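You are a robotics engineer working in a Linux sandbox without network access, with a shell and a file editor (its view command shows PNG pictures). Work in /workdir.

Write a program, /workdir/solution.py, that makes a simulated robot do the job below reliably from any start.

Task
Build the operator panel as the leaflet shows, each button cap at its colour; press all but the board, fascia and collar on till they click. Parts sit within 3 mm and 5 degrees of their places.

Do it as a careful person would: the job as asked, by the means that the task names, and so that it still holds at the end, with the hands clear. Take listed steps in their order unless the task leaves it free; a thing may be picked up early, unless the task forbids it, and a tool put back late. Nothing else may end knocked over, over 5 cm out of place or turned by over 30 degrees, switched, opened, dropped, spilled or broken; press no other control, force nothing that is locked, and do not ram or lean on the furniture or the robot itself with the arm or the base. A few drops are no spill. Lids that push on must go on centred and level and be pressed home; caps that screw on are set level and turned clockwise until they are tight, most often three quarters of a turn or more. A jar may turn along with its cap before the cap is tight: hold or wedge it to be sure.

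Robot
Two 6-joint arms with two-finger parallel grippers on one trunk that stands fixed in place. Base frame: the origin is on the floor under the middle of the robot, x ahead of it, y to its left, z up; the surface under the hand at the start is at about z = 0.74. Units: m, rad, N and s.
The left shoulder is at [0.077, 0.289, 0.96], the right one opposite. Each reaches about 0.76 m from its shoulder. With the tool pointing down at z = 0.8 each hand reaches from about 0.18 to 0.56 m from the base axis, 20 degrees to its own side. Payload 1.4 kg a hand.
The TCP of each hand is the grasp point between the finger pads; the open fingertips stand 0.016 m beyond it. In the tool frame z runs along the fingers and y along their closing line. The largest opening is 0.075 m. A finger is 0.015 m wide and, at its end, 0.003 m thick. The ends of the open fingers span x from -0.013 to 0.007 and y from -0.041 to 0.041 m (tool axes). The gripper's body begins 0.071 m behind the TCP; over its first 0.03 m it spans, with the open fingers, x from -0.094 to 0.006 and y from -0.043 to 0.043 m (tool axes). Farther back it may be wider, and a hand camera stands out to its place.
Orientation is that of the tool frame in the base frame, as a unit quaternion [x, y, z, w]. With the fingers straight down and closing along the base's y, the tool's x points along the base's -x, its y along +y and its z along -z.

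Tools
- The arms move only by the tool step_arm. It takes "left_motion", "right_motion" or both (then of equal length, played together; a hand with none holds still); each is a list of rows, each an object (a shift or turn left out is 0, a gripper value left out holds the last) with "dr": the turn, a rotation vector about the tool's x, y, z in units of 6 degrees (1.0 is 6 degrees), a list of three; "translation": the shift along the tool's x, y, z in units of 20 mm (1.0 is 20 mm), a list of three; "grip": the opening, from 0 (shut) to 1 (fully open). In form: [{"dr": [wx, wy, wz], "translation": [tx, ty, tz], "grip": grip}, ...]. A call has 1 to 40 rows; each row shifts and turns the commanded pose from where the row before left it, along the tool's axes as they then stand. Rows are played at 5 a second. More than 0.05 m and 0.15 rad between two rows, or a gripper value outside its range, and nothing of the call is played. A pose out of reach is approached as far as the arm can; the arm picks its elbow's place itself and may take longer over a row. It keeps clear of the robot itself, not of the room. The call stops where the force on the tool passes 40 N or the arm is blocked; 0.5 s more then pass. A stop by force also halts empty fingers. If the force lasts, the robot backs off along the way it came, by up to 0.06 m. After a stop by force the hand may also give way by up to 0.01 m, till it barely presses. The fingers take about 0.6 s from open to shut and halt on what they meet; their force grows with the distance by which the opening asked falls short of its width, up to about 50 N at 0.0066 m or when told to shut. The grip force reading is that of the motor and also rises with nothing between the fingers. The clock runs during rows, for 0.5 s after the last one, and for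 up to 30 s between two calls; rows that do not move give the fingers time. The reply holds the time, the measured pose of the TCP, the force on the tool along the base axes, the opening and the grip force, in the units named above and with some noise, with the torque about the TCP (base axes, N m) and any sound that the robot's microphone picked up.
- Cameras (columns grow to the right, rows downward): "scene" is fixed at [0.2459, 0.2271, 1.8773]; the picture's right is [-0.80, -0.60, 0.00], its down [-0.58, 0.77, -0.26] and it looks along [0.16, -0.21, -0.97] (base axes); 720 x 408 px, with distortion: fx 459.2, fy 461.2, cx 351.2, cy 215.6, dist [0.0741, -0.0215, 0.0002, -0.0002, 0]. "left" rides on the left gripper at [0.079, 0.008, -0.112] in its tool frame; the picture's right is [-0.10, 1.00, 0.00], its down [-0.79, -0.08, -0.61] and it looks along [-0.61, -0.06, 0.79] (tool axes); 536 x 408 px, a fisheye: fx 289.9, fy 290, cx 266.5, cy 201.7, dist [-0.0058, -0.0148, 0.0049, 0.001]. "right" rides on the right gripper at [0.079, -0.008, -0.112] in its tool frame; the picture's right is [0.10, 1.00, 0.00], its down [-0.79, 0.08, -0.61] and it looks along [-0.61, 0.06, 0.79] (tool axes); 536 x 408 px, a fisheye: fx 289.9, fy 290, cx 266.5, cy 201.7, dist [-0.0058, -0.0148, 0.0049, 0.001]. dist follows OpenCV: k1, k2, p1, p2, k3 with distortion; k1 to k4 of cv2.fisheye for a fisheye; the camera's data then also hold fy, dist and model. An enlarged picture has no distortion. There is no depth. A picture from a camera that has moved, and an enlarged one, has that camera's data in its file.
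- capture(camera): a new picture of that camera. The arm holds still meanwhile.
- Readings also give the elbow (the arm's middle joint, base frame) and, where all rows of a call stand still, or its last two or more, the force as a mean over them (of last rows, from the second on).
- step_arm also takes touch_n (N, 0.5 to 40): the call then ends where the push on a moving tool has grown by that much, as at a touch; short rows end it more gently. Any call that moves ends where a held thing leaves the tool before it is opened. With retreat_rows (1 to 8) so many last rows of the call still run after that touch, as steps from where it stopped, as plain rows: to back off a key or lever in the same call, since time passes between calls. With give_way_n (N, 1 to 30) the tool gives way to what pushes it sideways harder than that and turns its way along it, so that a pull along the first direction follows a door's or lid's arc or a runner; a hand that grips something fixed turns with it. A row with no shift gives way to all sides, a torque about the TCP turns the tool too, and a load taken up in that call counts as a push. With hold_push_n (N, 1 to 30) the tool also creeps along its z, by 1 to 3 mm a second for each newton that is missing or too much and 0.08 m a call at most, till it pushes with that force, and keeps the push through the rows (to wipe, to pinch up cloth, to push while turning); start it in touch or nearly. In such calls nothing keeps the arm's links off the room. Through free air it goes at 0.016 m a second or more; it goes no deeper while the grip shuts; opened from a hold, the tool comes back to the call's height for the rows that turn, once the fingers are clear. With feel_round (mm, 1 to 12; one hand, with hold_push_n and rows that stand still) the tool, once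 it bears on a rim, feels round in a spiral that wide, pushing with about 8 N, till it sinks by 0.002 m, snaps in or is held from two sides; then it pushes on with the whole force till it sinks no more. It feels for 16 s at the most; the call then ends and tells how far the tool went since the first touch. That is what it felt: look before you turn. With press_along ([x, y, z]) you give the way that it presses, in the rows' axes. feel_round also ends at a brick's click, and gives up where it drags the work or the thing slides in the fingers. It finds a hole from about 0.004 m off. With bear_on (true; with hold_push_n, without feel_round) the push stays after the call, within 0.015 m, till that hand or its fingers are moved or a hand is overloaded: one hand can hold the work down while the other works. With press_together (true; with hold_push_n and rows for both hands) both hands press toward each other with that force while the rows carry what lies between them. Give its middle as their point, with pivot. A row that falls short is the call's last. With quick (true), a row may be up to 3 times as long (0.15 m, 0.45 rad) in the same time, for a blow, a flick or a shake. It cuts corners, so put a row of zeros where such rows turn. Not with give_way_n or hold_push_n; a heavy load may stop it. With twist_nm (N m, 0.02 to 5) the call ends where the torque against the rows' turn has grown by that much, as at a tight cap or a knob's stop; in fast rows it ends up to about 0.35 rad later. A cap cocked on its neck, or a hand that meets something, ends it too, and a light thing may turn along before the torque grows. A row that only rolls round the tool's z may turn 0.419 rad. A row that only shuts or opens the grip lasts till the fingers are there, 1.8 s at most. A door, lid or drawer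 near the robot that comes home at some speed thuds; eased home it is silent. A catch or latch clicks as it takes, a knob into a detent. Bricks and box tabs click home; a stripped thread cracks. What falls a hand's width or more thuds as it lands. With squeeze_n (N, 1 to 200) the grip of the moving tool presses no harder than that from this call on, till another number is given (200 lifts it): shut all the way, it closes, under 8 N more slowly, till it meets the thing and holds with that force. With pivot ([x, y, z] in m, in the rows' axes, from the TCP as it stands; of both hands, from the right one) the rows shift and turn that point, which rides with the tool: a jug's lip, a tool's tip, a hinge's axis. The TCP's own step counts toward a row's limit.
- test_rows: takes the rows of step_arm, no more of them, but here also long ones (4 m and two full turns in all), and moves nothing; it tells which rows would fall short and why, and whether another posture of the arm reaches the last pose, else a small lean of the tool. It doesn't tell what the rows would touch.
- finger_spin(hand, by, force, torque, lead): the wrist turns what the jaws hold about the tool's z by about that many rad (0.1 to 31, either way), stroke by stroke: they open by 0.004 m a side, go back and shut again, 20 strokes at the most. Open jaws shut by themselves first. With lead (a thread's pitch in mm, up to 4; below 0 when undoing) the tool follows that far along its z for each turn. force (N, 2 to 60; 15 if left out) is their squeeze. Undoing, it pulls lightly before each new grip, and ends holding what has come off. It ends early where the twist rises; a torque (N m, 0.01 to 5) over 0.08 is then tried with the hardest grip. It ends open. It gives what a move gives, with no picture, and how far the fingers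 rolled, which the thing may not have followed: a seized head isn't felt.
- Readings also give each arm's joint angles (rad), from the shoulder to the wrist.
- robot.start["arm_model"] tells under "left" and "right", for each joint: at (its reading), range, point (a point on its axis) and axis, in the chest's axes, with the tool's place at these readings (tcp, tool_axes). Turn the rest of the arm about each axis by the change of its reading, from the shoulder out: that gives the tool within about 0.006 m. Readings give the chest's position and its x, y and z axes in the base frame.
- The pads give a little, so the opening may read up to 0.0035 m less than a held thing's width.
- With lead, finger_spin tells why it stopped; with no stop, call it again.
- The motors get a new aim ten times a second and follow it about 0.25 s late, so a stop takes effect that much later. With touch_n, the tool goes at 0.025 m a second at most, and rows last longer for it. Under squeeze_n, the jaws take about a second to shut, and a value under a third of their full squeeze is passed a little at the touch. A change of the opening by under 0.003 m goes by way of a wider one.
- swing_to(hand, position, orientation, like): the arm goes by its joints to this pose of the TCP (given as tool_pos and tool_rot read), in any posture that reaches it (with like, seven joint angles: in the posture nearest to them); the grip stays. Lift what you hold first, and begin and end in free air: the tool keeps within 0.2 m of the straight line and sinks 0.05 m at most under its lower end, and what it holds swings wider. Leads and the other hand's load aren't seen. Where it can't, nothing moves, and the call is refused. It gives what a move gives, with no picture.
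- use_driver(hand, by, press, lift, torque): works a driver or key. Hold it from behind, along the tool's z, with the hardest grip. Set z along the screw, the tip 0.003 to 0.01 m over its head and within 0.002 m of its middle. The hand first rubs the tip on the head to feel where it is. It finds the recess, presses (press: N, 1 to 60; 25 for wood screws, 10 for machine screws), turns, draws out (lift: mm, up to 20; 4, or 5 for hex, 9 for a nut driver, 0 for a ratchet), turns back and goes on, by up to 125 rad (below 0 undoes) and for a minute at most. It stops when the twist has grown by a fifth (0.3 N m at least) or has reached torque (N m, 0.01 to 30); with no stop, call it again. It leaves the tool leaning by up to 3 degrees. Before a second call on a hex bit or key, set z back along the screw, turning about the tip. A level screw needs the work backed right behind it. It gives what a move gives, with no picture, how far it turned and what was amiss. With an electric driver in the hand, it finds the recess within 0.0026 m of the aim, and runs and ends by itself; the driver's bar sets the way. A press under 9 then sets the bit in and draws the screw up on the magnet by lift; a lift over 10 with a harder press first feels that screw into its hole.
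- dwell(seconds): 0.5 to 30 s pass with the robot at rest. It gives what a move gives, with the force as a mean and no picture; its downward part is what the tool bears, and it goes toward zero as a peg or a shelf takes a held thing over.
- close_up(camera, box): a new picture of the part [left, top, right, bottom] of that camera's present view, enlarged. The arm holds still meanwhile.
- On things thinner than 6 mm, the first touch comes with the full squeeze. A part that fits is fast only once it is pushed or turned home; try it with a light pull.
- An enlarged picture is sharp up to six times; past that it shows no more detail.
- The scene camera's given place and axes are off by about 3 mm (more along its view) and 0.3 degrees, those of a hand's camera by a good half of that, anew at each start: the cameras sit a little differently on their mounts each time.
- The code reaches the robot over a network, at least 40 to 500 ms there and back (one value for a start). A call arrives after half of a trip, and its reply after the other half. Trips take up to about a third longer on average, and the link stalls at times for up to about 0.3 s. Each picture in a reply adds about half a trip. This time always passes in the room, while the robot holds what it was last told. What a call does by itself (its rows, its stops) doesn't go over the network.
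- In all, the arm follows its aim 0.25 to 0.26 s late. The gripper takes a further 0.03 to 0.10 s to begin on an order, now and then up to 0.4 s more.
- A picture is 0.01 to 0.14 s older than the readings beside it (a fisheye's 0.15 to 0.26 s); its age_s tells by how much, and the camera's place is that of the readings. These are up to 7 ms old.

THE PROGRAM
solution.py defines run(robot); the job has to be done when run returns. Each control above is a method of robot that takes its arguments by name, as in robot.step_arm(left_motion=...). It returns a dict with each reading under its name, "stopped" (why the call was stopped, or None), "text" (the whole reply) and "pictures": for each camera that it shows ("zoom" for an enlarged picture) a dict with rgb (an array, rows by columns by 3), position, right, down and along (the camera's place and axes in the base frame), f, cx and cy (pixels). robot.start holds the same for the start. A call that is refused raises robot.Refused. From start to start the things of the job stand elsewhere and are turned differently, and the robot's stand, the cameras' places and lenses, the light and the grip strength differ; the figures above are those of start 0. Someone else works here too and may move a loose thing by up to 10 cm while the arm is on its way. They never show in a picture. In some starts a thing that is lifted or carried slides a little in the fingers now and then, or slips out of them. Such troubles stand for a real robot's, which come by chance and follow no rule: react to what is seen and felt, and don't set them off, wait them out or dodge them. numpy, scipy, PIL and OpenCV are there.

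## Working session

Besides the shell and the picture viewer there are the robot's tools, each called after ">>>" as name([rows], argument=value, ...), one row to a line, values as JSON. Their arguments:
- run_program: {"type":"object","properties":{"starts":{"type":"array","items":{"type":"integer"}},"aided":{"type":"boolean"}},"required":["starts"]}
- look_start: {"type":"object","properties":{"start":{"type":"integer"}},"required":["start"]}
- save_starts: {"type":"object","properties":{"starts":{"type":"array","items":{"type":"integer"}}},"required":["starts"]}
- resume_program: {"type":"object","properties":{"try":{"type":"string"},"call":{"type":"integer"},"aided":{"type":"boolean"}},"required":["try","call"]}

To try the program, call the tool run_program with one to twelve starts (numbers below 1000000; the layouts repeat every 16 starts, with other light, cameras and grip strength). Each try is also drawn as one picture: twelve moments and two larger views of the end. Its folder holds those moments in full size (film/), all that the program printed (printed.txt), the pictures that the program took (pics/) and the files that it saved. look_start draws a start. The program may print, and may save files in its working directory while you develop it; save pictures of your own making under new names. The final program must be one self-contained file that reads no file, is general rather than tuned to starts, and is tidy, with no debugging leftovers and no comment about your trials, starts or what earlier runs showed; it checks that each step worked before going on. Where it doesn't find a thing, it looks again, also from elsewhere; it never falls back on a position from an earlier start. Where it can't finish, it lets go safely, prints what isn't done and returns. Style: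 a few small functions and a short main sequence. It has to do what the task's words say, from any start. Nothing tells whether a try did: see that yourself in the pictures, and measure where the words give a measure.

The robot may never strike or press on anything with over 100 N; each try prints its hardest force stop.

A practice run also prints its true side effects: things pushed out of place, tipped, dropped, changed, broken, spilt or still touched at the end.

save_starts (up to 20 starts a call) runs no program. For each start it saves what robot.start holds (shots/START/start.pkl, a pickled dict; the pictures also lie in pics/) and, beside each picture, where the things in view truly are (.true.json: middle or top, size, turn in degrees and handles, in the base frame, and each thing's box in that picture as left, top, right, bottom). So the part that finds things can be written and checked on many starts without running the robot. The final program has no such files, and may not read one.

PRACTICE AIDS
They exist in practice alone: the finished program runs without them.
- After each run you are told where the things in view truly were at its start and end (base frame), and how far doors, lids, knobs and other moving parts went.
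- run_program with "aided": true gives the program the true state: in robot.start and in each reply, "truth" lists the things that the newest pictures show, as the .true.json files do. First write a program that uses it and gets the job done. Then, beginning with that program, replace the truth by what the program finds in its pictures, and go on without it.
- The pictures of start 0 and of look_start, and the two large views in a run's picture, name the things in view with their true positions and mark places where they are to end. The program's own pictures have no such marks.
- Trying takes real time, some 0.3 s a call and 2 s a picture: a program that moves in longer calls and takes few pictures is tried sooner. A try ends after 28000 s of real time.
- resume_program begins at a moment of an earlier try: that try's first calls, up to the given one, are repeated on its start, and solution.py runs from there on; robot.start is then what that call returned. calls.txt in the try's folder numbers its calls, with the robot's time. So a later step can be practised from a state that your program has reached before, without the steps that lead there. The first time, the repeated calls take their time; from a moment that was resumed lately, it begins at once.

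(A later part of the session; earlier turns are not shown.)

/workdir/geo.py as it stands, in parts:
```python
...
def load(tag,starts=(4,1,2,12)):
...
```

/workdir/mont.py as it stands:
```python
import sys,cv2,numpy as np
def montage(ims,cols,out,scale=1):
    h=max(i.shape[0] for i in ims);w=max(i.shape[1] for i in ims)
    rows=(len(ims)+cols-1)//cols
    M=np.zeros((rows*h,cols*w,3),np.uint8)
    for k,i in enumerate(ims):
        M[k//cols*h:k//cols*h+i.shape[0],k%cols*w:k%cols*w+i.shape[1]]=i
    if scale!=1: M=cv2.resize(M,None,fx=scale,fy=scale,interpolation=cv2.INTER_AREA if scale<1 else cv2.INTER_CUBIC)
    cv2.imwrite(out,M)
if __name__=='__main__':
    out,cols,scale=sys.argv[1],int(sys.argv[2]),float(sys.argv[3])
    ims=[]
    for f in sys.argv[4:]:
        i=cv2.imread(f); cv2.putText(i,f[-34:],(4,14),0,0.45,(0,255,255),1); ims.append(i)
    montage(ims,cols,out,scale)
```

View /workdir/v/a.png

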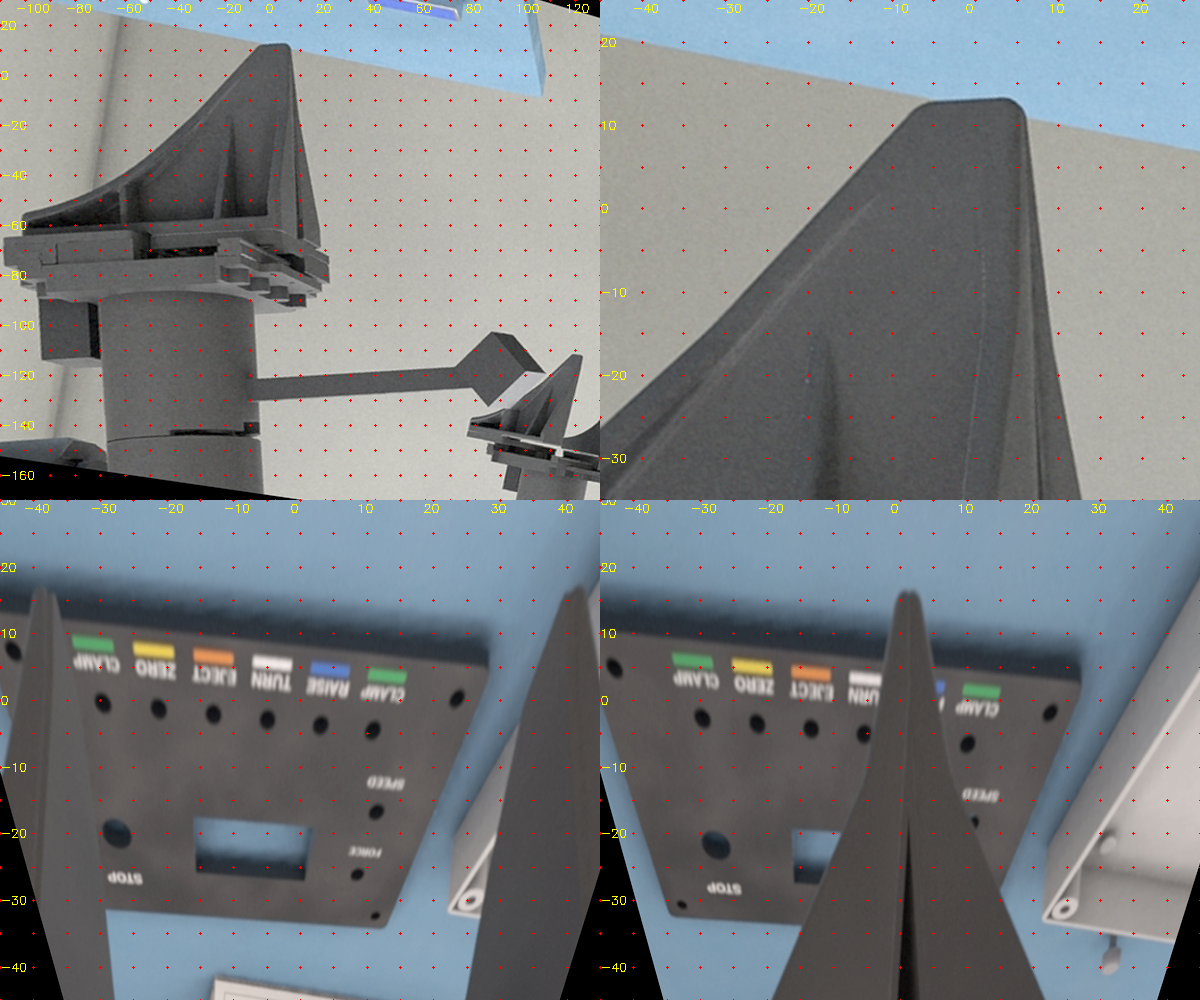

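```bash
cd /workdir; ls; cat lib0.py; cat main0.py
```

```text
err.py
err2.py
fit0.py
geo.pkl
geo.py
kin0.py
lag.py
lib0.py
main0.py
mont.py
pics
rect.py
runs
shots
solution.py
start0
t.py
topv.py
v
import numpy as np, cv2, pickle, time
from scipy.spatial.transform import Rotation as Rot
np.set_printoptions(precision=4,suppress=True,linewidth=170)
SIDE={'left':1,'right':-1}
DOWN=np.diag([-1.,1,-1])
LO=np.array([-2.583,-1.536,0.035,-1.536,0.035,-2.059]);HI=np.array([3.019,2.059,3.054,1.536,3.107,2.059])
def pose(R=None,p=(0,0,0)):
    T=np.eye(4);T[:3,3]=p
    if R is not None:T[:3,:3]=R
    return T
def rot(ax,a): return Rot.from_euler(ax,a).as_matrix()
def tool(p,yaw=0,pitch=0): return pose(rot('z',yaw)@rot('y',-pitch)@DOWN,p)
def ik(h,T):
    s=SIDE[h];R=T[:3,:3]
    W=T[:3,3]-0.044*R[:,0]-0.1663*R[:,2]-[0.06,0.3*s,0.96]
    a=np.arctan2(W[1],W[0])
    ph,ro,ga=Rot.from_matrix(rot('z',-a)@R@DOWN).as_euler('YXZ')
    r=np.hypot(W[0],W[1])-0.02+0.074*np.sin(ph);z=W[2]+0.074*np.cos(ph)
    L1,L2=0.264,np.hypot(.245,.06);d=np.hypot(r,z)
    c=(d*d-L1*L1-L2*L2)/(2*L1*L2)
    if c>1: return None
    b=np.arccos(c);q2=np.arctan2(r,z)-np.arctan2(L2*np.sin(b),L1+L2*np.cos(b));q4=b+np.arctan2(.06,.245)
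    return np.array([-s*a,q2,q4,ph+np.pi-q2-q4,np.pi/2+s*ro,s*ga])
def fk(h,q):
    s=SIDE[h];A=rot('z',-s*q[0])
    p=np.array([0.06,0.3*s,0.96])+A@[0.02,0,0]
    p=p+A@rot('y',q[1])@[0,0,.264]
    p=p+A@rot('y',q[1]+q[2]-np.pi/2)@[.245,0,.06]
    B=A@rot('y',q[1]+q[2]+q[3]-np.pi);p=p+B@[0,0,-.074]
    R=B@rot('x',s*(q[4]-np.pi/2))@rot('z',s*q[5])@DOWN
    return pose(R,p+0.1663*R[:,2]+0.044*R[:,0])
def read(r,h): return pose(Rot.from_quat(r[h+'_tool_rot']).as_matrix(),r[h+'_tool_pos'])
def joints(r,h): return np.delete(r[h+'_joint angles'],2)
def rows_to(h,A,B,speed=0.04,n=None):
    qa,qb=ik(h,A),ik(h,B)
    dense=[fk(h,qa+(qb-qa)*t) for t in np.linspace(0,1,9)]
    L=sum(np.linalg.norm(b[:3,3]-a[:3,3]) for a,b in zip(dense,dense[1:]))
    G=sum(Rot.from_matrix(a[:3,:3].T@b[:3,:3]).magnitude() for a,b in zip(dense,dense[1:]))
    n=n or max(1,int(np.ceil(max(L/speed,G/0.12))))
    P=[fk(h,qa+(qb-qa)*t) for t in np.linspace(0,1,n+1)]
    out=[]
    for a,b in zip(P,P[1:]):
        D=np.linalg.inv(a)@b
        out.append({'translation':(D[:3,3]/0.02).tolist(),'dr':(Rot.from_matrix(D[:3,:3]).as_rotvec(degrees=True)/6).tolist()})
    return out
class Bot:
    def __init__(s,robot): s.robot=robot;s.r=robot.start;s.log=[];s.pics=[]
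    def go(s,extra=1,**T):
        rows={h:rows_to(h,read(s.r,h),t) for h,t in T.items()}
        n=max(len(v) for v in rows.values())
        rows={h+'_motion':rows_to(h,read(s.r,h),t,n=n)+[{}]*extra for h,t in T.items()}
        return s.step(**rows)
    def step(s,**k):
        s.r=s.robot.step_arm(**k);s.log.append((k,s.r))
        if s.r['stopped']:print('STOP',s.r['stopped'])
        return s.r
    def zoom(s,cam,box,tag=''):
        p=s.robot.close_up(camera=cam,box=box)['pictures']['zoom']
        s.pics.append(dict(p,cam=cam,tag=tag,r={k:v for k,v in s.r.items() if k not in('pictures','text','arm_model')}));return p
    def save(s): pickle.dump({'pics':s.pics,'log':s.log,'start':s.robot.start},open('data.pkl','wb'))
def polar(h,a,r,z,pitch,yaw=0):
    s=SIDE[h];a=-s*np.radians(a)
    return tool((0.06+r*np.cos(a),0.3*s+r*np.sin(a),z),a-s*np.radians(yaw),np.radians(pitch))
def okq(q,m=0.06): return q is not None and (q>LO+m).all() and (q<HI-m).all() and q[2]>0.24+0.3
def fbox(cam,P,pad=5):
    d=np.asarray(P)-cam[:3,3];c=d@cam[:3,:3];r=np.hypot(c[:,0],c[:,1]);th=np.arctan2(r,c[:,2])
    uv=c[:,:2]/r[:,None]*(th*290)[:,None]+[266.5,201.7]
    return np.clip(np.r_[uv.min(0)-pad,uv.max(0)+pad],0,[536,408,536,408]).round().tolist()
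def campose(p): 
    U,_,V=np.linalg.svd(np.c_[p['right'],p['down'],p['along']]);return pose(U@V,p['position'])
def run(robot):
    b=Bot(robot);rng=np.random.default_rng(1);h='left'
    cmd=read(b.r,h)
    def play(Ts,still=1):
        nonlocal cmd
        rows=[]
        for T in Ts:
            D=np.linalg.inv(cmd)@T;cmd=T
            rows.append({'translation':(D[:3,3]/0.02).tolist(),'dr':(Rot.from_matrix(D[:3,:3]).as_rotvec(degrees=True)/6).tolist()})
        b.step(left_motion=rows+[{}]*still)
        return (read(b.r,h)-cmd)[:3,3]*1000
    out=[]
    for r,pitch in((.40,0),(.57,35)):
        T0=polar(h,-5,r,.86,pitch);qa,qb=ik(h,cmd),ik(h,T0)
        play([fk(h,qa+(qb-qa)*t) for t in np.linspace(0,1,14)[1:]])
        sh=lambda T,d:pose(p=d)@T
        for mode in 'ABCD':
            E=[]
            for i in range(7):
                T=sh(T0,rng.uniform(-.002,.002,3));q=ik(h,T)
                if mode=='A': e=play([T])
                if mode=='B': e=play([fk(h,q+np.radians(a)*np.array([.6,1,-1,1,1,1])) for a in(.9,.9,-.6,-.6,.35,.35,-.15,0)])
                if mode=='C':
                    dq=ik(h,sh(T,[0,0,.008]))-q;dq=np.sign(dq+[1,0,0,0,1,1])*np.maximum(abs(dq),np.radians([.6,1.2,1.2,1.2,1,1]))
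                    e=play([fk(h,q+dq*a) for a in(1,1,.5,0)])
                if mode=='D':
                    e=play([sh(T,[0,.004,.012])]*2+[sh(T,[0,0,z]) for z in(.010,.007,.003,0)])
                E.append(e)
                if i==6 and mode in'CD':
                    b.r=robot.dwell(seconds=1.5);e1=(read(b.r,h)-cmd)[:3,3]*1000
                    print('  dwell',(e1-e).round(1),'descend',[(play([sh(T,[0,0,-z])])-e1).round(1).tolist() for z in(.002,.004,.007,.010)])
            print(r,mode,np.mean(E,0).round(1),np.std(E,0).round(2))
```

```bash
cd /workdir; cat fit0.py; cat err2.py; cat geo.py | head -150
```

```text
from lib0 import *
inv=np.linalg.inv
def apply(T,P): return np.asarray(P)@T[:3,:3].T+T[:3,3]
def twist(v): return pose(Rot.from_rotvec(v[3:]).as_matrix(),v[:3])
def untwist(T): return np.r_[T[:3,3],Rot.from_matrix(T[:3,:3]).as_rotvec()]
def ring(x,y,z,hx,hy=None,r=None):
    hy=hx if hy is None else hy; r=min(hx,hy) if r is None else r
    a=(np.arange(4)[:,None]+np.linspace(0,1,9))*np.pi/2
    sx,sy=np.array([[1,-1,-1,1],[1,1,-1,-1]])[:,:,None]
    return np.stack([x+sx*(hx-r)+r*np.cos(a),y+sy*(hy-r)+r*np.sin(a),z+0*a],-1).reshape(-1,3)/1000
def solid(x,y,z0,z1,hx,hy=None,r=None,c=0):
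    hy=hx if hy is None else hy; r=min(hx,hy) if r is None else r
    return np.vstack([ring(x,y,z0,hx,hy,r),ring(x,y,z1-c,hx,hy,r),ring(x,y,z1,hx-c,hy-c,max(r-c,0))])
class View:
    def __init__(s,p):
        s.f=p['f'];s.c=np.array([p['cx'],p['cy']]);s.rgb=p['rgb']
        s.img=cv2.GaussianBlur(np.sqrt(p['rgb'].astype(np.float32)*255),(0,0),0.8)
        s.C=campose(p);s.mask=np.zeros(p['rgb'].shape[:2],np.uint8)
    def px(s,P): return s.c+s.f*P[...,:2]/np.maximum(P[...,2:],1e-3)
    def at(s,uv,img=None):
        uv=uv.astype(np.float32);return cv2.remap(s.img if img is None else img,uv[...,0],uv[...,1],cv2.INTER_LINEAR,borderMode=cv2.BORDER_REPLICATE)
def hidden(P,eye,boxes):
    if not len(boxes): return np.zeros(len(P),bool)
    d=(eye-P)[:,None]+1e-9
    a=(boxes[:,0]-P[:,None])/d;b=(boxes[:,1]-P[:,None])/d
    t0=np.minimum(a,b).max(-1);t1=np.maximum(a,b).min(-1)
    return (t0<t1)&(t1>0)&(t0<1)
def samples(view,T,curves,gap=6):
    """curves: list of (vertices, polarity, blocks)."""
    boxes=np.array([[V.min(0),V.max(0)] for V,_,blk in curves]);blk=np.array([c[2] for c in curves])
    out=[];off=0;eye=inv(T)[:3,3]
    for k,(V,pol,_) in enumerate(curves):
        Pc=apply(T,V);o=off;off+=len(V)
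        if pol is None or Pc[:,2].min()<0.01: continue
        uv=view.px(Pc);i=cv2.convexHull(uv.astype(np.float32),returnPoints=False).ravel();j=np.roll(i,-1)
        e=uv[j]-uv[i];L=np.hypot(*e.T)+1e-9;S=np.r_[0,np.cumsum(L)]
        n=int(np.clip(S[-1]/gap,12,220));s=(np.arange(n)+.5)*S[-1]/n;m=np.searchsorted(S,s)-1;t=(s-S[m])/L[m]
        za,zb=Pc[i[m],2],Pc[j[m],2];t=t*za/(t*za+(1-t)*zb)
        out.append(np.c_[i[m]+o,j[m]+o,t,e[m,1]/L[m],-e[m,0]/L[m],np.full(n,pol),np.full(n,k)])
    A=np.vstack(out);V=np.vstack([c[0] for c in curves])
    P=V[A[:,0].astype(int)]*(1-A[:,2:3])+V[A[:,1].astype(int)]*A[:,2:3]
    uv=view.px(apply(T,P));h,w=view.mask.shape
    ok=(uv>3).all(1)&(uv<[w-4,h-4]).all(1)
    ok[ok]=view.mask[uv[ok,1].astype(int),uv[ok,0].astype(int)]==0
    d=eye-P;H=hidden(P+d/np.linalg.norm(d,axis=1)[:,None]*0.001,eye,boxes)&blk;H[np.arange(len(P)),A[:,6].astype(int)]=False
    ok&=~H.any(1)
    return P[ok],A[ok]
def edges(view,uv,n,pol,reach):
    s=np.arange(-reach-1.5,reach+1.6,.5);t=n[:,::-1]*[1,-1]
    prof=sum(view.at(uv[:,None]+n[:,None]*s[:,None]+k*t[:,None]) for k in(-1,0,1))/3
    g=prof[:,4:]-prof[:,:-4];m=np.linalg.norm(g,axis=2);m[g.sum(2)*pol[:,None]>0]=0
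    c=m[:,1:-1];peak=(c>=m[:,:-2])&(c>m[:,2:])
    score=peak*c/(c+25)*np.exp(-.5*(s[3:-3]/reach*1.2)**2)
    k=score.argmax(1);r=np.arange(len(uv));a,b,c=m[r,k],m[r,k+1],m[r,k+2]
    d=s[3:-3][k]+.25*(a-c)/np.minimum(a-2*b+c,-1e-6)
    good=(score[r,k]>0)&(b>5)
    return np.where(good,d,0),good*b/(b+12)
def jac(view,T,P,n):
    Pc=apply(T,P);z=Pc[:,2:]
    g=view.f/z*np.c_[n,-(n*Pc[:,:2]).sum(1)/z[:,0]]@T[:3,:3]
    return np.c_[g,np.cross(P,g)],g
def fit(view,T,curves,reaches=(10,6,4,3,2),sigma=(.05,.05,.05,.2,.2,.2),T0=None):
    T0=T if T0 is None else T0;W=np.diag(1/np.square(sigma))
    for reach in reaches:
        P,A=samples(view,T,curves);n=A[:,3:5]
        if len(P)<10: return T,0,None
        uv=view.px(apply(T,P));d,w0=edges(view,uv,n,A[:,5],reach);goal=uv+n*d[:,None]
        for sc in(reach/2,reach/3,reach/4):
            r=((goal-view.px(apply(T,P)))*n).sum(1);w=w0/(1+(r/sc)**2)**2
            J,_=jac(view,T,P,n)
            T=T@twist(np.linalg.solve(J.T@(J*w[:,None])+W,J.T@(w*r)-W@untwist(inv(T0)@T)))
    r=((goal-view.px(apply(T,P)))*n).sum(1)
    return T,np.mean((w0>0)&(abs(r)<1)),(P,A,goal,r,w)
def shift_search(view,T,curves,span):
    P,A=samples(view,T,curves,gap=8);uv=view.px(apply(T,P));n=A[:,3:5]
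    g=cv2.GaussianBlur(view.img,(0,0),1.5);gx,gy=cv2.Sobel(g,-1,1,0),cv2.Sobel(g,-1,0,1)
    k=np.argmax(gx**2+gy**2,2)[...,None];gx,gy=[np.take_along_axis(a,k,2)[...,0] for a in(gx,gy)]
    m=np.hypot(gx,gy)+1e-6;w=m/(m+25)*(view.mask==0);G=np.stack([(gx*gx-gy*gy)/m**2*w,2*gx*gy/m**2*w],-1).astype(np.float32)
    sh=np.stack(np.meshgrid(*[np.arange(-span,span+1,2.)]*2),-1).reshape(-1,2)
    sc=(view.at(uv+sh[:,None],G)*np.c_[n[:,0]**2-n[:,1]**2,2*n[:,0]*n[:,1]]).sum(2).mean(1)
    c=apply(T,P.mean(0));u=view.px(c)+sh[sc.argmax()];ray=np.r_[(u-view.c)/view.f,1]
    R=Rot.align_vectors([ray],[c])[0].as_matrix()
    return pose(R)@T,sc.max()
FINGER=np.array([[7,0,16],[7,3,16],[-7,0,16],[-7,3,16],[7,8,-4],[7,0,-66],[7,32,-66],[-60,0,-66],[-60,20,-66]])/1000
def mask_hand(view,mount,width,pad=9):
    for s in(1,-1):
        uv=view.px(apply(inv(mount),(FINGER+[0,width/2,0])*[1,s,1]))
        cv2.fillConvexPoly(view.mask,cv2.convexHull(uv.astype(np.int32)),255)
    uv=view.px(apply(inv(mount),[[.008,y,z] for y in(-.08,.08) for z in(-.06,-.12)]));cv2.fillConvexPoly(view.mask,cv2.convexHull(uv.astype(np.int32)),255)
    view.mask=cv2.dilate(view.mask,np.ones((pad,pad),np.uint8))
def draw(view,T,info,scale=1):
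    im=cv2.resize(view.rgb[:,:,::-1].copy(),None,fx=scale,fy=scale)
    im[cv2.resize(view.mask,None,fx=scale,fy=scale)>0,0]=160
    if info is not None:
        P,A,goal,r,w=info
        for u,e,ww in zip(view.px(apply(T,P)),r,w): cv2.circle(im,tuple(np.round(((u+.5)*scale-.5)*16).astype(int)),16,(0,255,0) if abs(e)<1 and ww>0 else(0,0,255),-1,cv2.LINE_AA,4)
    return im
from fit0 import *
import sys
res=pickle.load(open('geo.pkl','rb'))
def grav(q):
    a=q[1];b=q[1]+q[2]-np.pi/2;c=q[1]+q[2]+q[3]-np.pi
    fore=.245*np.cos(b)+.06*np.sin(b)
    t5=-np.sin(c)*np.cos(q[4]-np.pi/2);t6=np.cos(c)*np.sin(q[4]-np.pi/2)
    return np.array([0,2.2*.264*np.sin(a)+1.6*fore+.12*t5,1.6*fore+.12*t5,t5,t6,0])
def J(h,q):
    T=fk(h,q);out=[]
    for k in range(6):
        U=fk(h,q+1e-5*np.eye(6)[k]);out.append(np.r_[U[:3,3]-T[:3,3],Rot.from_matrix(U[:3,:3]@T[:3,:3].T).as_rotvec()]/1e-5)
    return np.array(out).T
def skew(v): return np.cross(np.eye(3),v)
D=[]
for s in(4,1,2,12):
  for h in SIDE:
    obs=[dict(o,tag=t) for t in res for o in res[t][1] if o['start']==s and o['hand']==h and o['q']>(.8 if t!='H' else .9)]
    M=np.mean([inv(read(o['r'],h))@o['C'] for o in obs],0);U,_,V=np.linalg.svd(M[:3,:3]);M[:3,:3]=U@V
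    rows=[]
    for o in obs:
        T=o['C']@inv(M);q=ik(h,T);true=o['world']@inv(o['T'])@inv(M)
        e=np.r_[true[:3,3]-T[:3,3],Rot.from_matrix(true[:3,:3]@T[:3,:3].T).as_rotvec()]
        B={};j=J(h,q);R=T[:3,:3];Z=np.zeros((3,3));d=T[:3,3]-o['world'][:3,3]
        w=np.array([[1,0,-d[1]],[0,1,d[0]],[0,0,0],[0,0,0],[0,0,0],[0,0,1]]);B['w']=np.c_[w*(o['tag']!='H'),w*(o['tag']=='H')]
        B['off']=j;B['g']=j*grav(q);B['rot']=j*np.array([0,0,0,1,1,1])[:,None];B['grot']=B['rot']*grav(q)
        B['mount']=np.block([[R,Z],[Z,R]]);B['shift']=np.eye(6)[:,:3];B['tilt']=np.r_[-skew(T[:3,3]-[0,0,.96]),np.eye(3)]
        B['wrot']=np.eye(6)[:,3:]
        rows.append((e,B,q,o['tag']))
        if s==int(sys.argv[1]) and h=='left': print(o['tag'],np.degrees(q).round(0),(e[:3]*1000).round(1),np.degrees(e[3:]).round(2),np.degrees(R.T@e[3:]).round(2))
    D.append((s,h,rows))
sig=np.array([.0005]*3+[.002]*3)
pri={'w':[.0004,.0004,.005,.05,.05,.05],'off':[.05]*6,'g':[.05]*6,'rot':[.06]*6,'grot':[.05]*6,'mount':[.002]*3+[.01,.01,.03],'shift':[.01]*3,'tilt':[.02]*3,'wrot':[.05]*3}
for keys in(['off','mount'],['off','mount','shift'],['off','mount','rot'],['off','mount','g'],['off','mount','rot','g'],['off','mount','shift','g'],['off','mount','rot','g','grot'],['off','mount','shift','g','tilt'],['off','mount','rot','g','grot','shift']):
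    keys=['w']+keys;E=[];X=[]
    for s,h,rows in D:
        A=np.array([np.hstack([B[k] for k in keys])/sig[:,None] for e,B,q,t in rows]);y=np.array([r[0]/sig for r in rows]);P=np.diag(1/np.square(np.concatenate([pri[k] for k in keys])))
        for i in range(len(rows)):
            m=np.arange(len(rows))!=i;a=A[m].reshape(-1,A.shape[2]);x=np.linalg.solve(a.T@a+P,a.T@y[m].ravel());E.append((y[i]-A[i]@x)*sig)
        X.append(x)
    E=np.abs(E)*[1e3,1e3,1e3,57.3,57.3,57.3];print(keys[1:],'LOO median',np.median(E,0).round(2),'90%',np.percentile(E,90,axis=0).round(2))
    if keys[1:]==['off','mount','rot','g','grot']:
        np.set_printoptions(linewidth=220)
        for x in X:print(np.degrees(x[6:12]).round(1),(x[12:15]*1e3).round(1),np.degrees(x[15:18]).round(1),'rot',np.degrees(x[18:24]).round(1),'g',np.degrees(x[25:29]).round(1),np.degrees(x[31:35]).round(1))
from fit0 import *
import sys,json
from mont import montage
CAPX=np.arange(-70,71,28);COR=[(a,b) for a in(-1,1) for b in(-1,1)]
def fascia(p):
    g=type('g',(),p);c=[(solid(0,0,g.z0,13,120,75,g.r,g.c),-1,False)]
    c+=[(ring(a*g.cx,b*g.cy,13,g.cr),-1,False) for a,b in COR]
    c+=[(ring(g.wx,g.wy,13,g.wa,g.wb,0),0,False),(ring(g.sx,g.sy,13,g.sr),0,False),(ring(g.kx,g.ky,13,g.kr),0,False),(ring(g.kx,g.ky2,13,g.kr),0,False)]
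    for x in CAPX: c+=[(ring(x*g.pitch/28+g.x0,g.by,13,g.br),-1,False),(ring(x*g.pitch/28+g.x0,g.ly,13,g.la,g.lb,0),1,False)]
    return c
PF=dict(z0=5,r=5,c=0.,cx=108,cy=63,cr=3.8,wx=-12,wy=22,wa=38,wb=18,sx=76,sy=18,sr=9.2,kx=-84,ky=32,ky2=-8,kr=4.7,pitch=28,x0=0,by=-47,br=4.2,ly=-68.5,la=9,lb=1.7)
def housing(p):
    g=type('g',(),p);H=g.H
    c=[(solid(0,0,0,H,120,g.hy,g.r),0,False),(ring(0,0,H,120,g.hy,g.r),1,False),(ring(0,0,H,g.ix,g.iy,1),-1,False)]
    for s in(1,-1): c+=[(solid(s*118.5,0,0,H-.5,1.,75,0),None,True),(solid(0,s*73.5,0,H-.5,120,1.,0),None,True)]
    for a,b in COR: c+=[(ring(a*g.bx,b*g.by,g.bz,g.br),1,False),(ring(a*g.bx,b*g.by,g.bz,g.hr),-1,False),(solid(a*108,b*63,0,H-2,7),None,True)]
    for x,y in((-1,1),(0,1),(1,1),(0,-1)): c+=[(ring(x*g.sx,y*g.sy,g.sz,g.sr),0,False)]
    for x in(-1,1): c+=[(solid(x*g.px,g.py,g.sz,g.pz,g.pr,c=g.pc),0,False)]
    return c
PH=dict(H=36,hy=75,r=4,ix=117.5,iy=72.5,bx=108,by=63,bz=36,br=8,hr=3.3,sx=88,sy=52,sz=8,sr=4.6,px=88,py=-52,pz=16,pr=2,pc=1)
def board(p):
    g=type('g',(),p);t=g.t
    c=[(solid(0,0,0,t,98,g.hy,1.5),0,False)]
    c+=[(ring(x*g.px,g.py,t,g.pr),0,False) for x in(-1,1)]
    for x in CAPX: c+=[(solid(x+g.x0,g.by,t,g.bz,g.ba,g.ba,0.5),0,True),(solid(x+g.x0,g.by,g.bz,g.sz,g.sr,c=g.sc),1,True)]
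    for y in(g.ky,g.ky2): c+=[(solid(g.kx,y,t,g.kz,g.ka,g.ka,.5),0,True),(solid(g.kx,y,g.kz,g.kt,g.kr,c=g.sc),0,True)]
    c+=[(solid(g.ex,g.ey,t,g.ez,g.ea,g.ea,.5),0,True),(solid(g.ex,g.ey,g.ez,g.et,g.er,c=g.ec),0,True)]
    c+=[(solid(g.gx,g.gy,t,g.gz,g.ga,g.gb,.5),0,True),(ring(g.gx,g.gy,g.gz,g.ga-.5,g.gb-.5,.5),0,False)]
    c+=[(solid(g.wx,g.wy,t,g.wz,g.wa,g.wb,.5),0,True),(ring(g.wx,g.wy,g.wt,g.wc,g.wd,.5),1,False),(solid(-12,22,g.wz,g.wt-1,28,8,.5),None,True)]
    for x in(g.rx,g.rx2): c+=[(solid(x,g.ry,t,g.rz,g.ra,g.rb,.5),0,True),(ring(x,g.ry,g.rt,g.rc,g.rd,.5),1,False),(solid(x,g.ry,g.rz,g.rt-1,6,4,.5),None,True)]
    c+=[(solid(g.tx,g.ty,t,g.tz,g.ta,g.tb,.5),0,True)]
    return c
PB=dict(t=1.6,hy=64,px=88,py=-52,pr=2.7,x0=0,by=-47,bz=7.6,ba=6,sz=46,sr=3,sc=1.5,kx=-84,ky=32,ky2=-8,kz=10,ka=7,kt=47,kr=3.2,ex=76,ey=18,ez=18,ea=12,et=54,er=8,ec=2,gx=-3,gy=-18,gz=22,ga=15,gb=10,wx=-12,wy=22,wz=7.6,wa=33,wb=13,wt=14,wc=27,wd=7,rx=-48,rx2=44,ry=-19,rz=5,ra=10.5,rb=8.5,rt=12,rc=5.5,rd=3.5,tx=50,ty=56,tz=11,ta=20,tb=4.5)
def load(tag,starts=(4,1,2,12)):
    out=[]
    for s in starts:
        d=pickle.load(open(f'runs/008_start{s}/data.pkl','rb'));tr={t['name']:t for t in d['start']['truth']}
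        if tag=='H': T=pose(rot('z',-np.pi/2),{4:(.41,.09,.74),1:(.42,.13,.74),2:(.58,.04,.74),12:(.5,.14,.74)}[s])
        else: t=tr['black fascia' if tag=='F' else 'green circuit board'];T=pose(rot('z',np.radians(t['yaw'])),t['centre'][:2]+[.74])
        for p in d['pics']:
            if p['tag']==tag:
                v=View(p);v.hand=p['cam'];v.r=p['r'];v.start=s;v.world=T
                v.mount=inv(read(d['start'],v.hand))@campose(d['start']['pictures'][v.hand]);mask_hand(v,v.mount,.075)
                v.T=inv(v.C)@T;out.append(v)
    return out
def bundle(views,fn,p,rounds=4):
    keys=list(p)
    for it in range(rounds):
        c=fn(p);V=np.vstack([x[0] for x in c]);dV=np.stack([(np.vstack([x[0] for x in fn(dict(p,**{k:p[k]+.01}))])-V)/.01 for k in keys],-1)
        Hs=np.eye(len(keys))*.2;bs=np.zeros(len(keys));qs=[]
        for v in views:
            v.T,v.q,v.info=fit(v,v.T,c,(5,3) if it<2 else (2,));qs.append(v.q)
        for v in views:
            if v.q<.8*np.median(qs): continue
            P,A,goal,r,w=v.info;J,g=jac(v,v.T,P,A[:,3:5]);w=(w>0)/(1+(r/(1.5 if it<2 else .6))**2)**2
            G=np.einsum('ni,nik->nk',g,dV[A[:,0].astype(int)]*(1-A[:,2])[:,None,None]+dV[A[:,1].astype(int)]*A[:,2][:,None,None])
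            JW=J.T*w;G=G-J@np.linalg.solve(JW@J,JW@G);Hs+=(G.T*w)@G;bs+=(G.T*w)@r
        d=np.linalg.solve(Hs,bs);p={k:p[k]+x for k,x in zip(keys,d)}
    print('q',np.round(np.sort(qs),2));print({k:round(float(x),2) for k,x in p.items()});return p
if __name__=='__main__':
    ims=[];res={}
    for tag,fn,p in(('F',fascia,PF),('H',housing,PH),('B',board,PB)):
        views=load(tag);c=fn(p)
        for v in views:
            best=None
            for k in(.94,1,1.06):
              for a in(-.06,0,.06):
                T=v.T@pose(rot('z',a));T[:3,3]*=k
                T,s=shift_search(v,T,c,50)
                if best is None or s>best[0]:best=(s,T)
            v.T=fit(v,best[1],c,(14,10,8,6,4))[0]
        p=bundle(views,fn,p,9);ims+=[draw(v,v.T,v.info) for v in views[2:40:13]]
        res[tag]=(p,[dict(start=v.start,hand=v.hand,r=v.r,C=v.C,T=v.T,q=v.q,world=v.world,mount=v.mount) for v in views])
    pickle.dump(res,open('geo.pkl','wb'));montage(ims,3,'v/a.png')
```

View /workdir/start0/pics/000_scene.png

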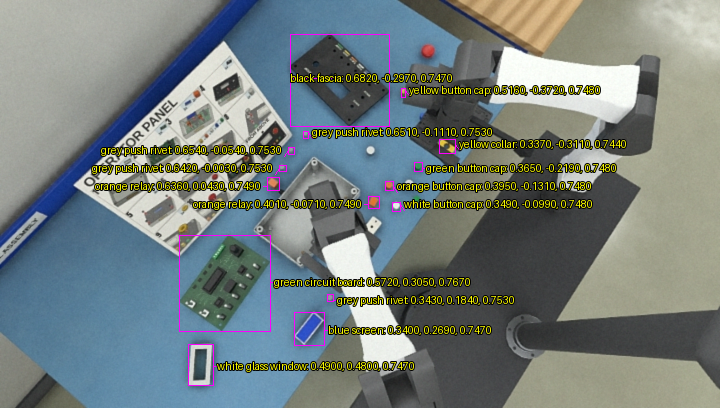

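```bash
cd /workdir; cat mont.py topv.py rect.py; ls v | head -80; ls runs; ls runs/008_start4 runs/008_start4/pics | head -120
```

```text
import sys,cv2,numpy as np
def montage(ims,cols,out,scale=1):
    h=max(i.shape[0] for i in ims);w=max(i.shape[1] for i in ims)
    rows=(len(ims)+cols-1)//cols
    M=np.zeros((rows*h,cols*w,3),np.uint8)
    for k,i in enumerate(ims):
        M[k//cols*h:k//cols*h+i.shape[0],k%cols*w:k%cols*w+i.shape[1]]=i
    if scale!=1: M=cv2.resize(M,None,fx=scale,fy=scale,interpolation=cv2.INTER_AREA if scale<1 else cv2.INTER_CUBIC)
    cv2.imwrite(out,M)
if __name__=='__main__':
    out,cols,scale=sys.argv[1],int(sys.argv[2]),float(sys.argv[3])
    ims=[]
    for f in sys.argv[4:]:
        i=cv2.imread(f); cv2.putText(i,f[-34:],(4,14),0,0.45,(0,255,255),1); ims.append(i)
    montage(ims,cols,out,scale)
import pickle,cv2,numpy as np,glob
from mont import montage
def proj(p,P):
    d=P-p['position'];z=d@p['along']
    return np.stack([p['cx']+p['f']*(d@p['right'])/z,p['cy']+p['f']*(d@p['down'])/z],-1)
def top(p,z=0.75,res=0.002,x=(0.15,0.9),y=(-0.6,0.7)):
    X,Y=np.meshgrid(np.arange(x[1],x[0],-res),np.arange(y[1],y[0],-res),indexing='ij')
    uv=proj(p,np.stack([X,Y,X*0+z],-1)).astype(np.float32)
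    im=cv2.remap(p['rgb'],uv[...,0],uv[...,1],cv2.INTER_LINEAR)
    h,w=p['rgb'].shape[:2]
    ok=(uv[...,0]>0)&(uv[...,0]<w-1)&(uv[...,1]>0)&(uv[...,1]<h-1)&((np.stack([X,Y,X*0+z],-1)-p['position'])@p['along']>0)
    return im,uv,ok
if __name__=='__main__':
  ims=[]
  for s in range(16):
    d=pickle.load(open(glob.glob(f'runs/00[67]_start{s}/data.pkl')[0],'rb'))
    best=None
    for p in d['pics'][:8]:
        im,uv,ok=top(p)
        sc=np.hypot(uv[...,0]-265,uv[...,1]-170)+1000*(uv[...,1]>305)+1e4*~ok
        if best is None: best=sc;M=im
        else: m=sc<best;M[m]=im[m];best=np.minimum(best,sc)
    M=M[:,:,::-1].copy()
    for y in(.3,-.3):
        for r in(.47,.6): cv2.circle(M,(int((.7-y)/.002),int((.9-.06)/.002)),int(r/.002),(0,255,255),1)
    cv2.putText(M,str(s),(5,25),0,1,(0,0,255),2);ims.append(M)
  montage(ims[:8],3,'v/a.png',0.9);montage(ims[8:],3,'v/b.png',0.9)
from lib0 import *
from topv import proj
from mont import montage
def rectify(p,T,z,x,y,res=0.0003,C=None,grid=True):
    X,Y=np.meshgrid(np.arange(x[0],x[1],res),np.arange(y[1],y[0],-res))
    P=np.stack([X,Y,X*0+z],-1)@T[:3,:3].T+T[:3,3]
    if C is not None: p=dict(p,position=C[:3,3],right=C[:3,0],down=C[:3,1],along=C[:3,2])
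    uv=proj(p,P).astype(np.float32)
    im=cv2.remap(p['rgb'],uv[...,0],uv[...,1],cv2.INTER_CUBIC)[:,:,::-1]
    im=(255*(im/255.)**0.7).astype(np.uint8).copy()
    if grid:
      for g in range(-140,141,10):
        u=int(round((g/1000-x[0])/res));v=int(round((y[1]-g/1000)/res))
        for k in range(-140,141,10): cv2.circle(im,(u,int(round((y[1]-k/1000)/res))),1,(0,0,255),-1)
        if g%20==0: cv2.putText(im,str(g),(u-10,12),0,.4,(0,0,255));cv2.putText(im,str(g),(0,v+4),0,.4,(0,0,255))
    return im
if __name__=='__main__':
    d=pickle.load(open('runs/008_start4/data.pkl','rb'));P={p['tag']:p for p in d['pics']}
    montage([rectify(P['sceneB'],pose(rot('z',np.radians(-90)),(.47,.375,.74)),.002,(-.13,.13),(-.085,.085)),
    rectify(P['sceneF'],pose(rot('z',np.radians(-94)),(.488,-.203,.74)),.013,(-.13,.13),(-.085,.085)),
    rectify(P['sceneH'],pose(rot('z',np.radians(-90)),(.41,.09,.74)),.036,(-.13,.13),(-.085,.085)),
    rectify(P['sceneH'],pose(rot('z',np.radians(-90)),(.41,.09,.74)),.008,(-.13,.13),(-.085,.085))],2,'v/a.png')
a.png
b.png
s0.png
s1.png
s2.png
002_start1
003_start4
004_start4
005_start4
006_start0
006_start1
006_start2
006_start3
006_start4
006_start5
006_start6
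006_start7
007_start10
007_start11
007_start12
007_start13
007_start14
007_start15
007_start8
007_start9
008_start1
008_start12
008_start2
008_start4
009_start6
009_start7
runs/008_start4:
calls.txt
data.pkl
film
film.png
pics
printed.txt
solution.py

runs/008_start4/pics:
000_left.json
000_left.png
000_right.json
000_right.png
000_scene.json
000_scene.png
002_zoom.json
002_zoom.png
003_zoom.json
003_zoom.png
004_zoom.json
004_zoom.png
005_zoom.json
005_zoom.png
006_zoom.json
006_zoom.png
007_zoom.json
007_zoom.png
008_zoom.json
008_zoom.png
009_zoom.json
009_zoom.png
012_zoom.json
012_zoom.png
014_zoom.json
014_zoom.png
016_zoom.json
016_zoom.png
019_zoom.json
019_zoom.png
021_zoom.json
021_zoom.png
024_zoom.json
024_zoom.png
026_zoom.json
026_zoom.png
028_zoom.json
028_zoom.png
031_zoom.json
031_zoom.png
033_zoom.json
033_zoom.png
035_zoom.json
035_zoom.png
038_zoom.json
038_zoom.png
042_zoom.json
042_zoom.png
044_zoom.json
044_zoom.png
046_zoom.json
046_zoom.png
049_zoom.json
049_zoom.png
051_zoom.json
051_zoom.png
054_zoom.json
054_zoom.png
056_zoom.json
056_zoom.png
058_zoom.json
058_zoom.png
061_zoom.json
061_zoom.png
063_zoom.json
063_zoom.png
065_zoom.json
065_zoom.png
068_zoom.json
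068_zoom.png
071_zoom.json
071_zoom.png
072_zoom.json
072_zoom.png
073_zoom.json
073_zoom.png
076_zoom.json
076_zoom.png
077_zoom.json
077_zoom.png
078_zoom.json
078_zoom.png
083_zoom.json
083_zoom.png
085_zoom.json
085_zoom.png
087_zoom.json
087_zoom.png
090_zoom.json
090_zoom.png
092_zoom.json
092_zoom.png
094_zoom.json
094_zoom.png
097_zoom.json
097_zoom.png
099_zoom.json
099_zoom.png
101_zoom.json
101_zoom.png
104_zoom.json
104_zoom.png
106_zoom.json
106_zoom.png
108_zoom.json
108_zoom.png
112_zoom.json
112_zoom.png
114_zoom.json
114_zoom.png
```

```bash
cd /workdir; python topv.py; python - <<'E'
import json,glob,numpy as np
for s in range(16):
    L=[]
    f=glob.glob(f'shots/{s}/pics/*scene.true.json')[0]
    d=json.load(open(f))
    if s==0: print(json.dumps(d)[:600])
E
```

```text
{"time_s": 0.0, "things": [{"name": "green circuit board", "centre": [0.572, 0.305, 0.767], "size": [0.196, 0.128, 0.054], "yaw": -86.0, "tilt": 0, "foot_top_z": [0.74, 0.794], "box": [179, 235, 270, 331]}, {"name": "black fascia", "centre": [0.682, -0.297, 0.747], "size": [0.24, 0.15, 0.013], "yaw": -10.0, "tilt": 0, "foot_top_z": [0.74, 0.753], "box": [290, 34, 389, 126]}, {"name": "yellow collar", "centre": [0.337, -0.311, 0.744], "size": [0.044, 0.044, 0.009], "yaw": -74.0, "tilt": 0, "foot_top_z": [0.74, 0.749], "box": [439, 139, 455, 153]}, {"name": "orange relay", "centre": [0.636, 0.04
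```

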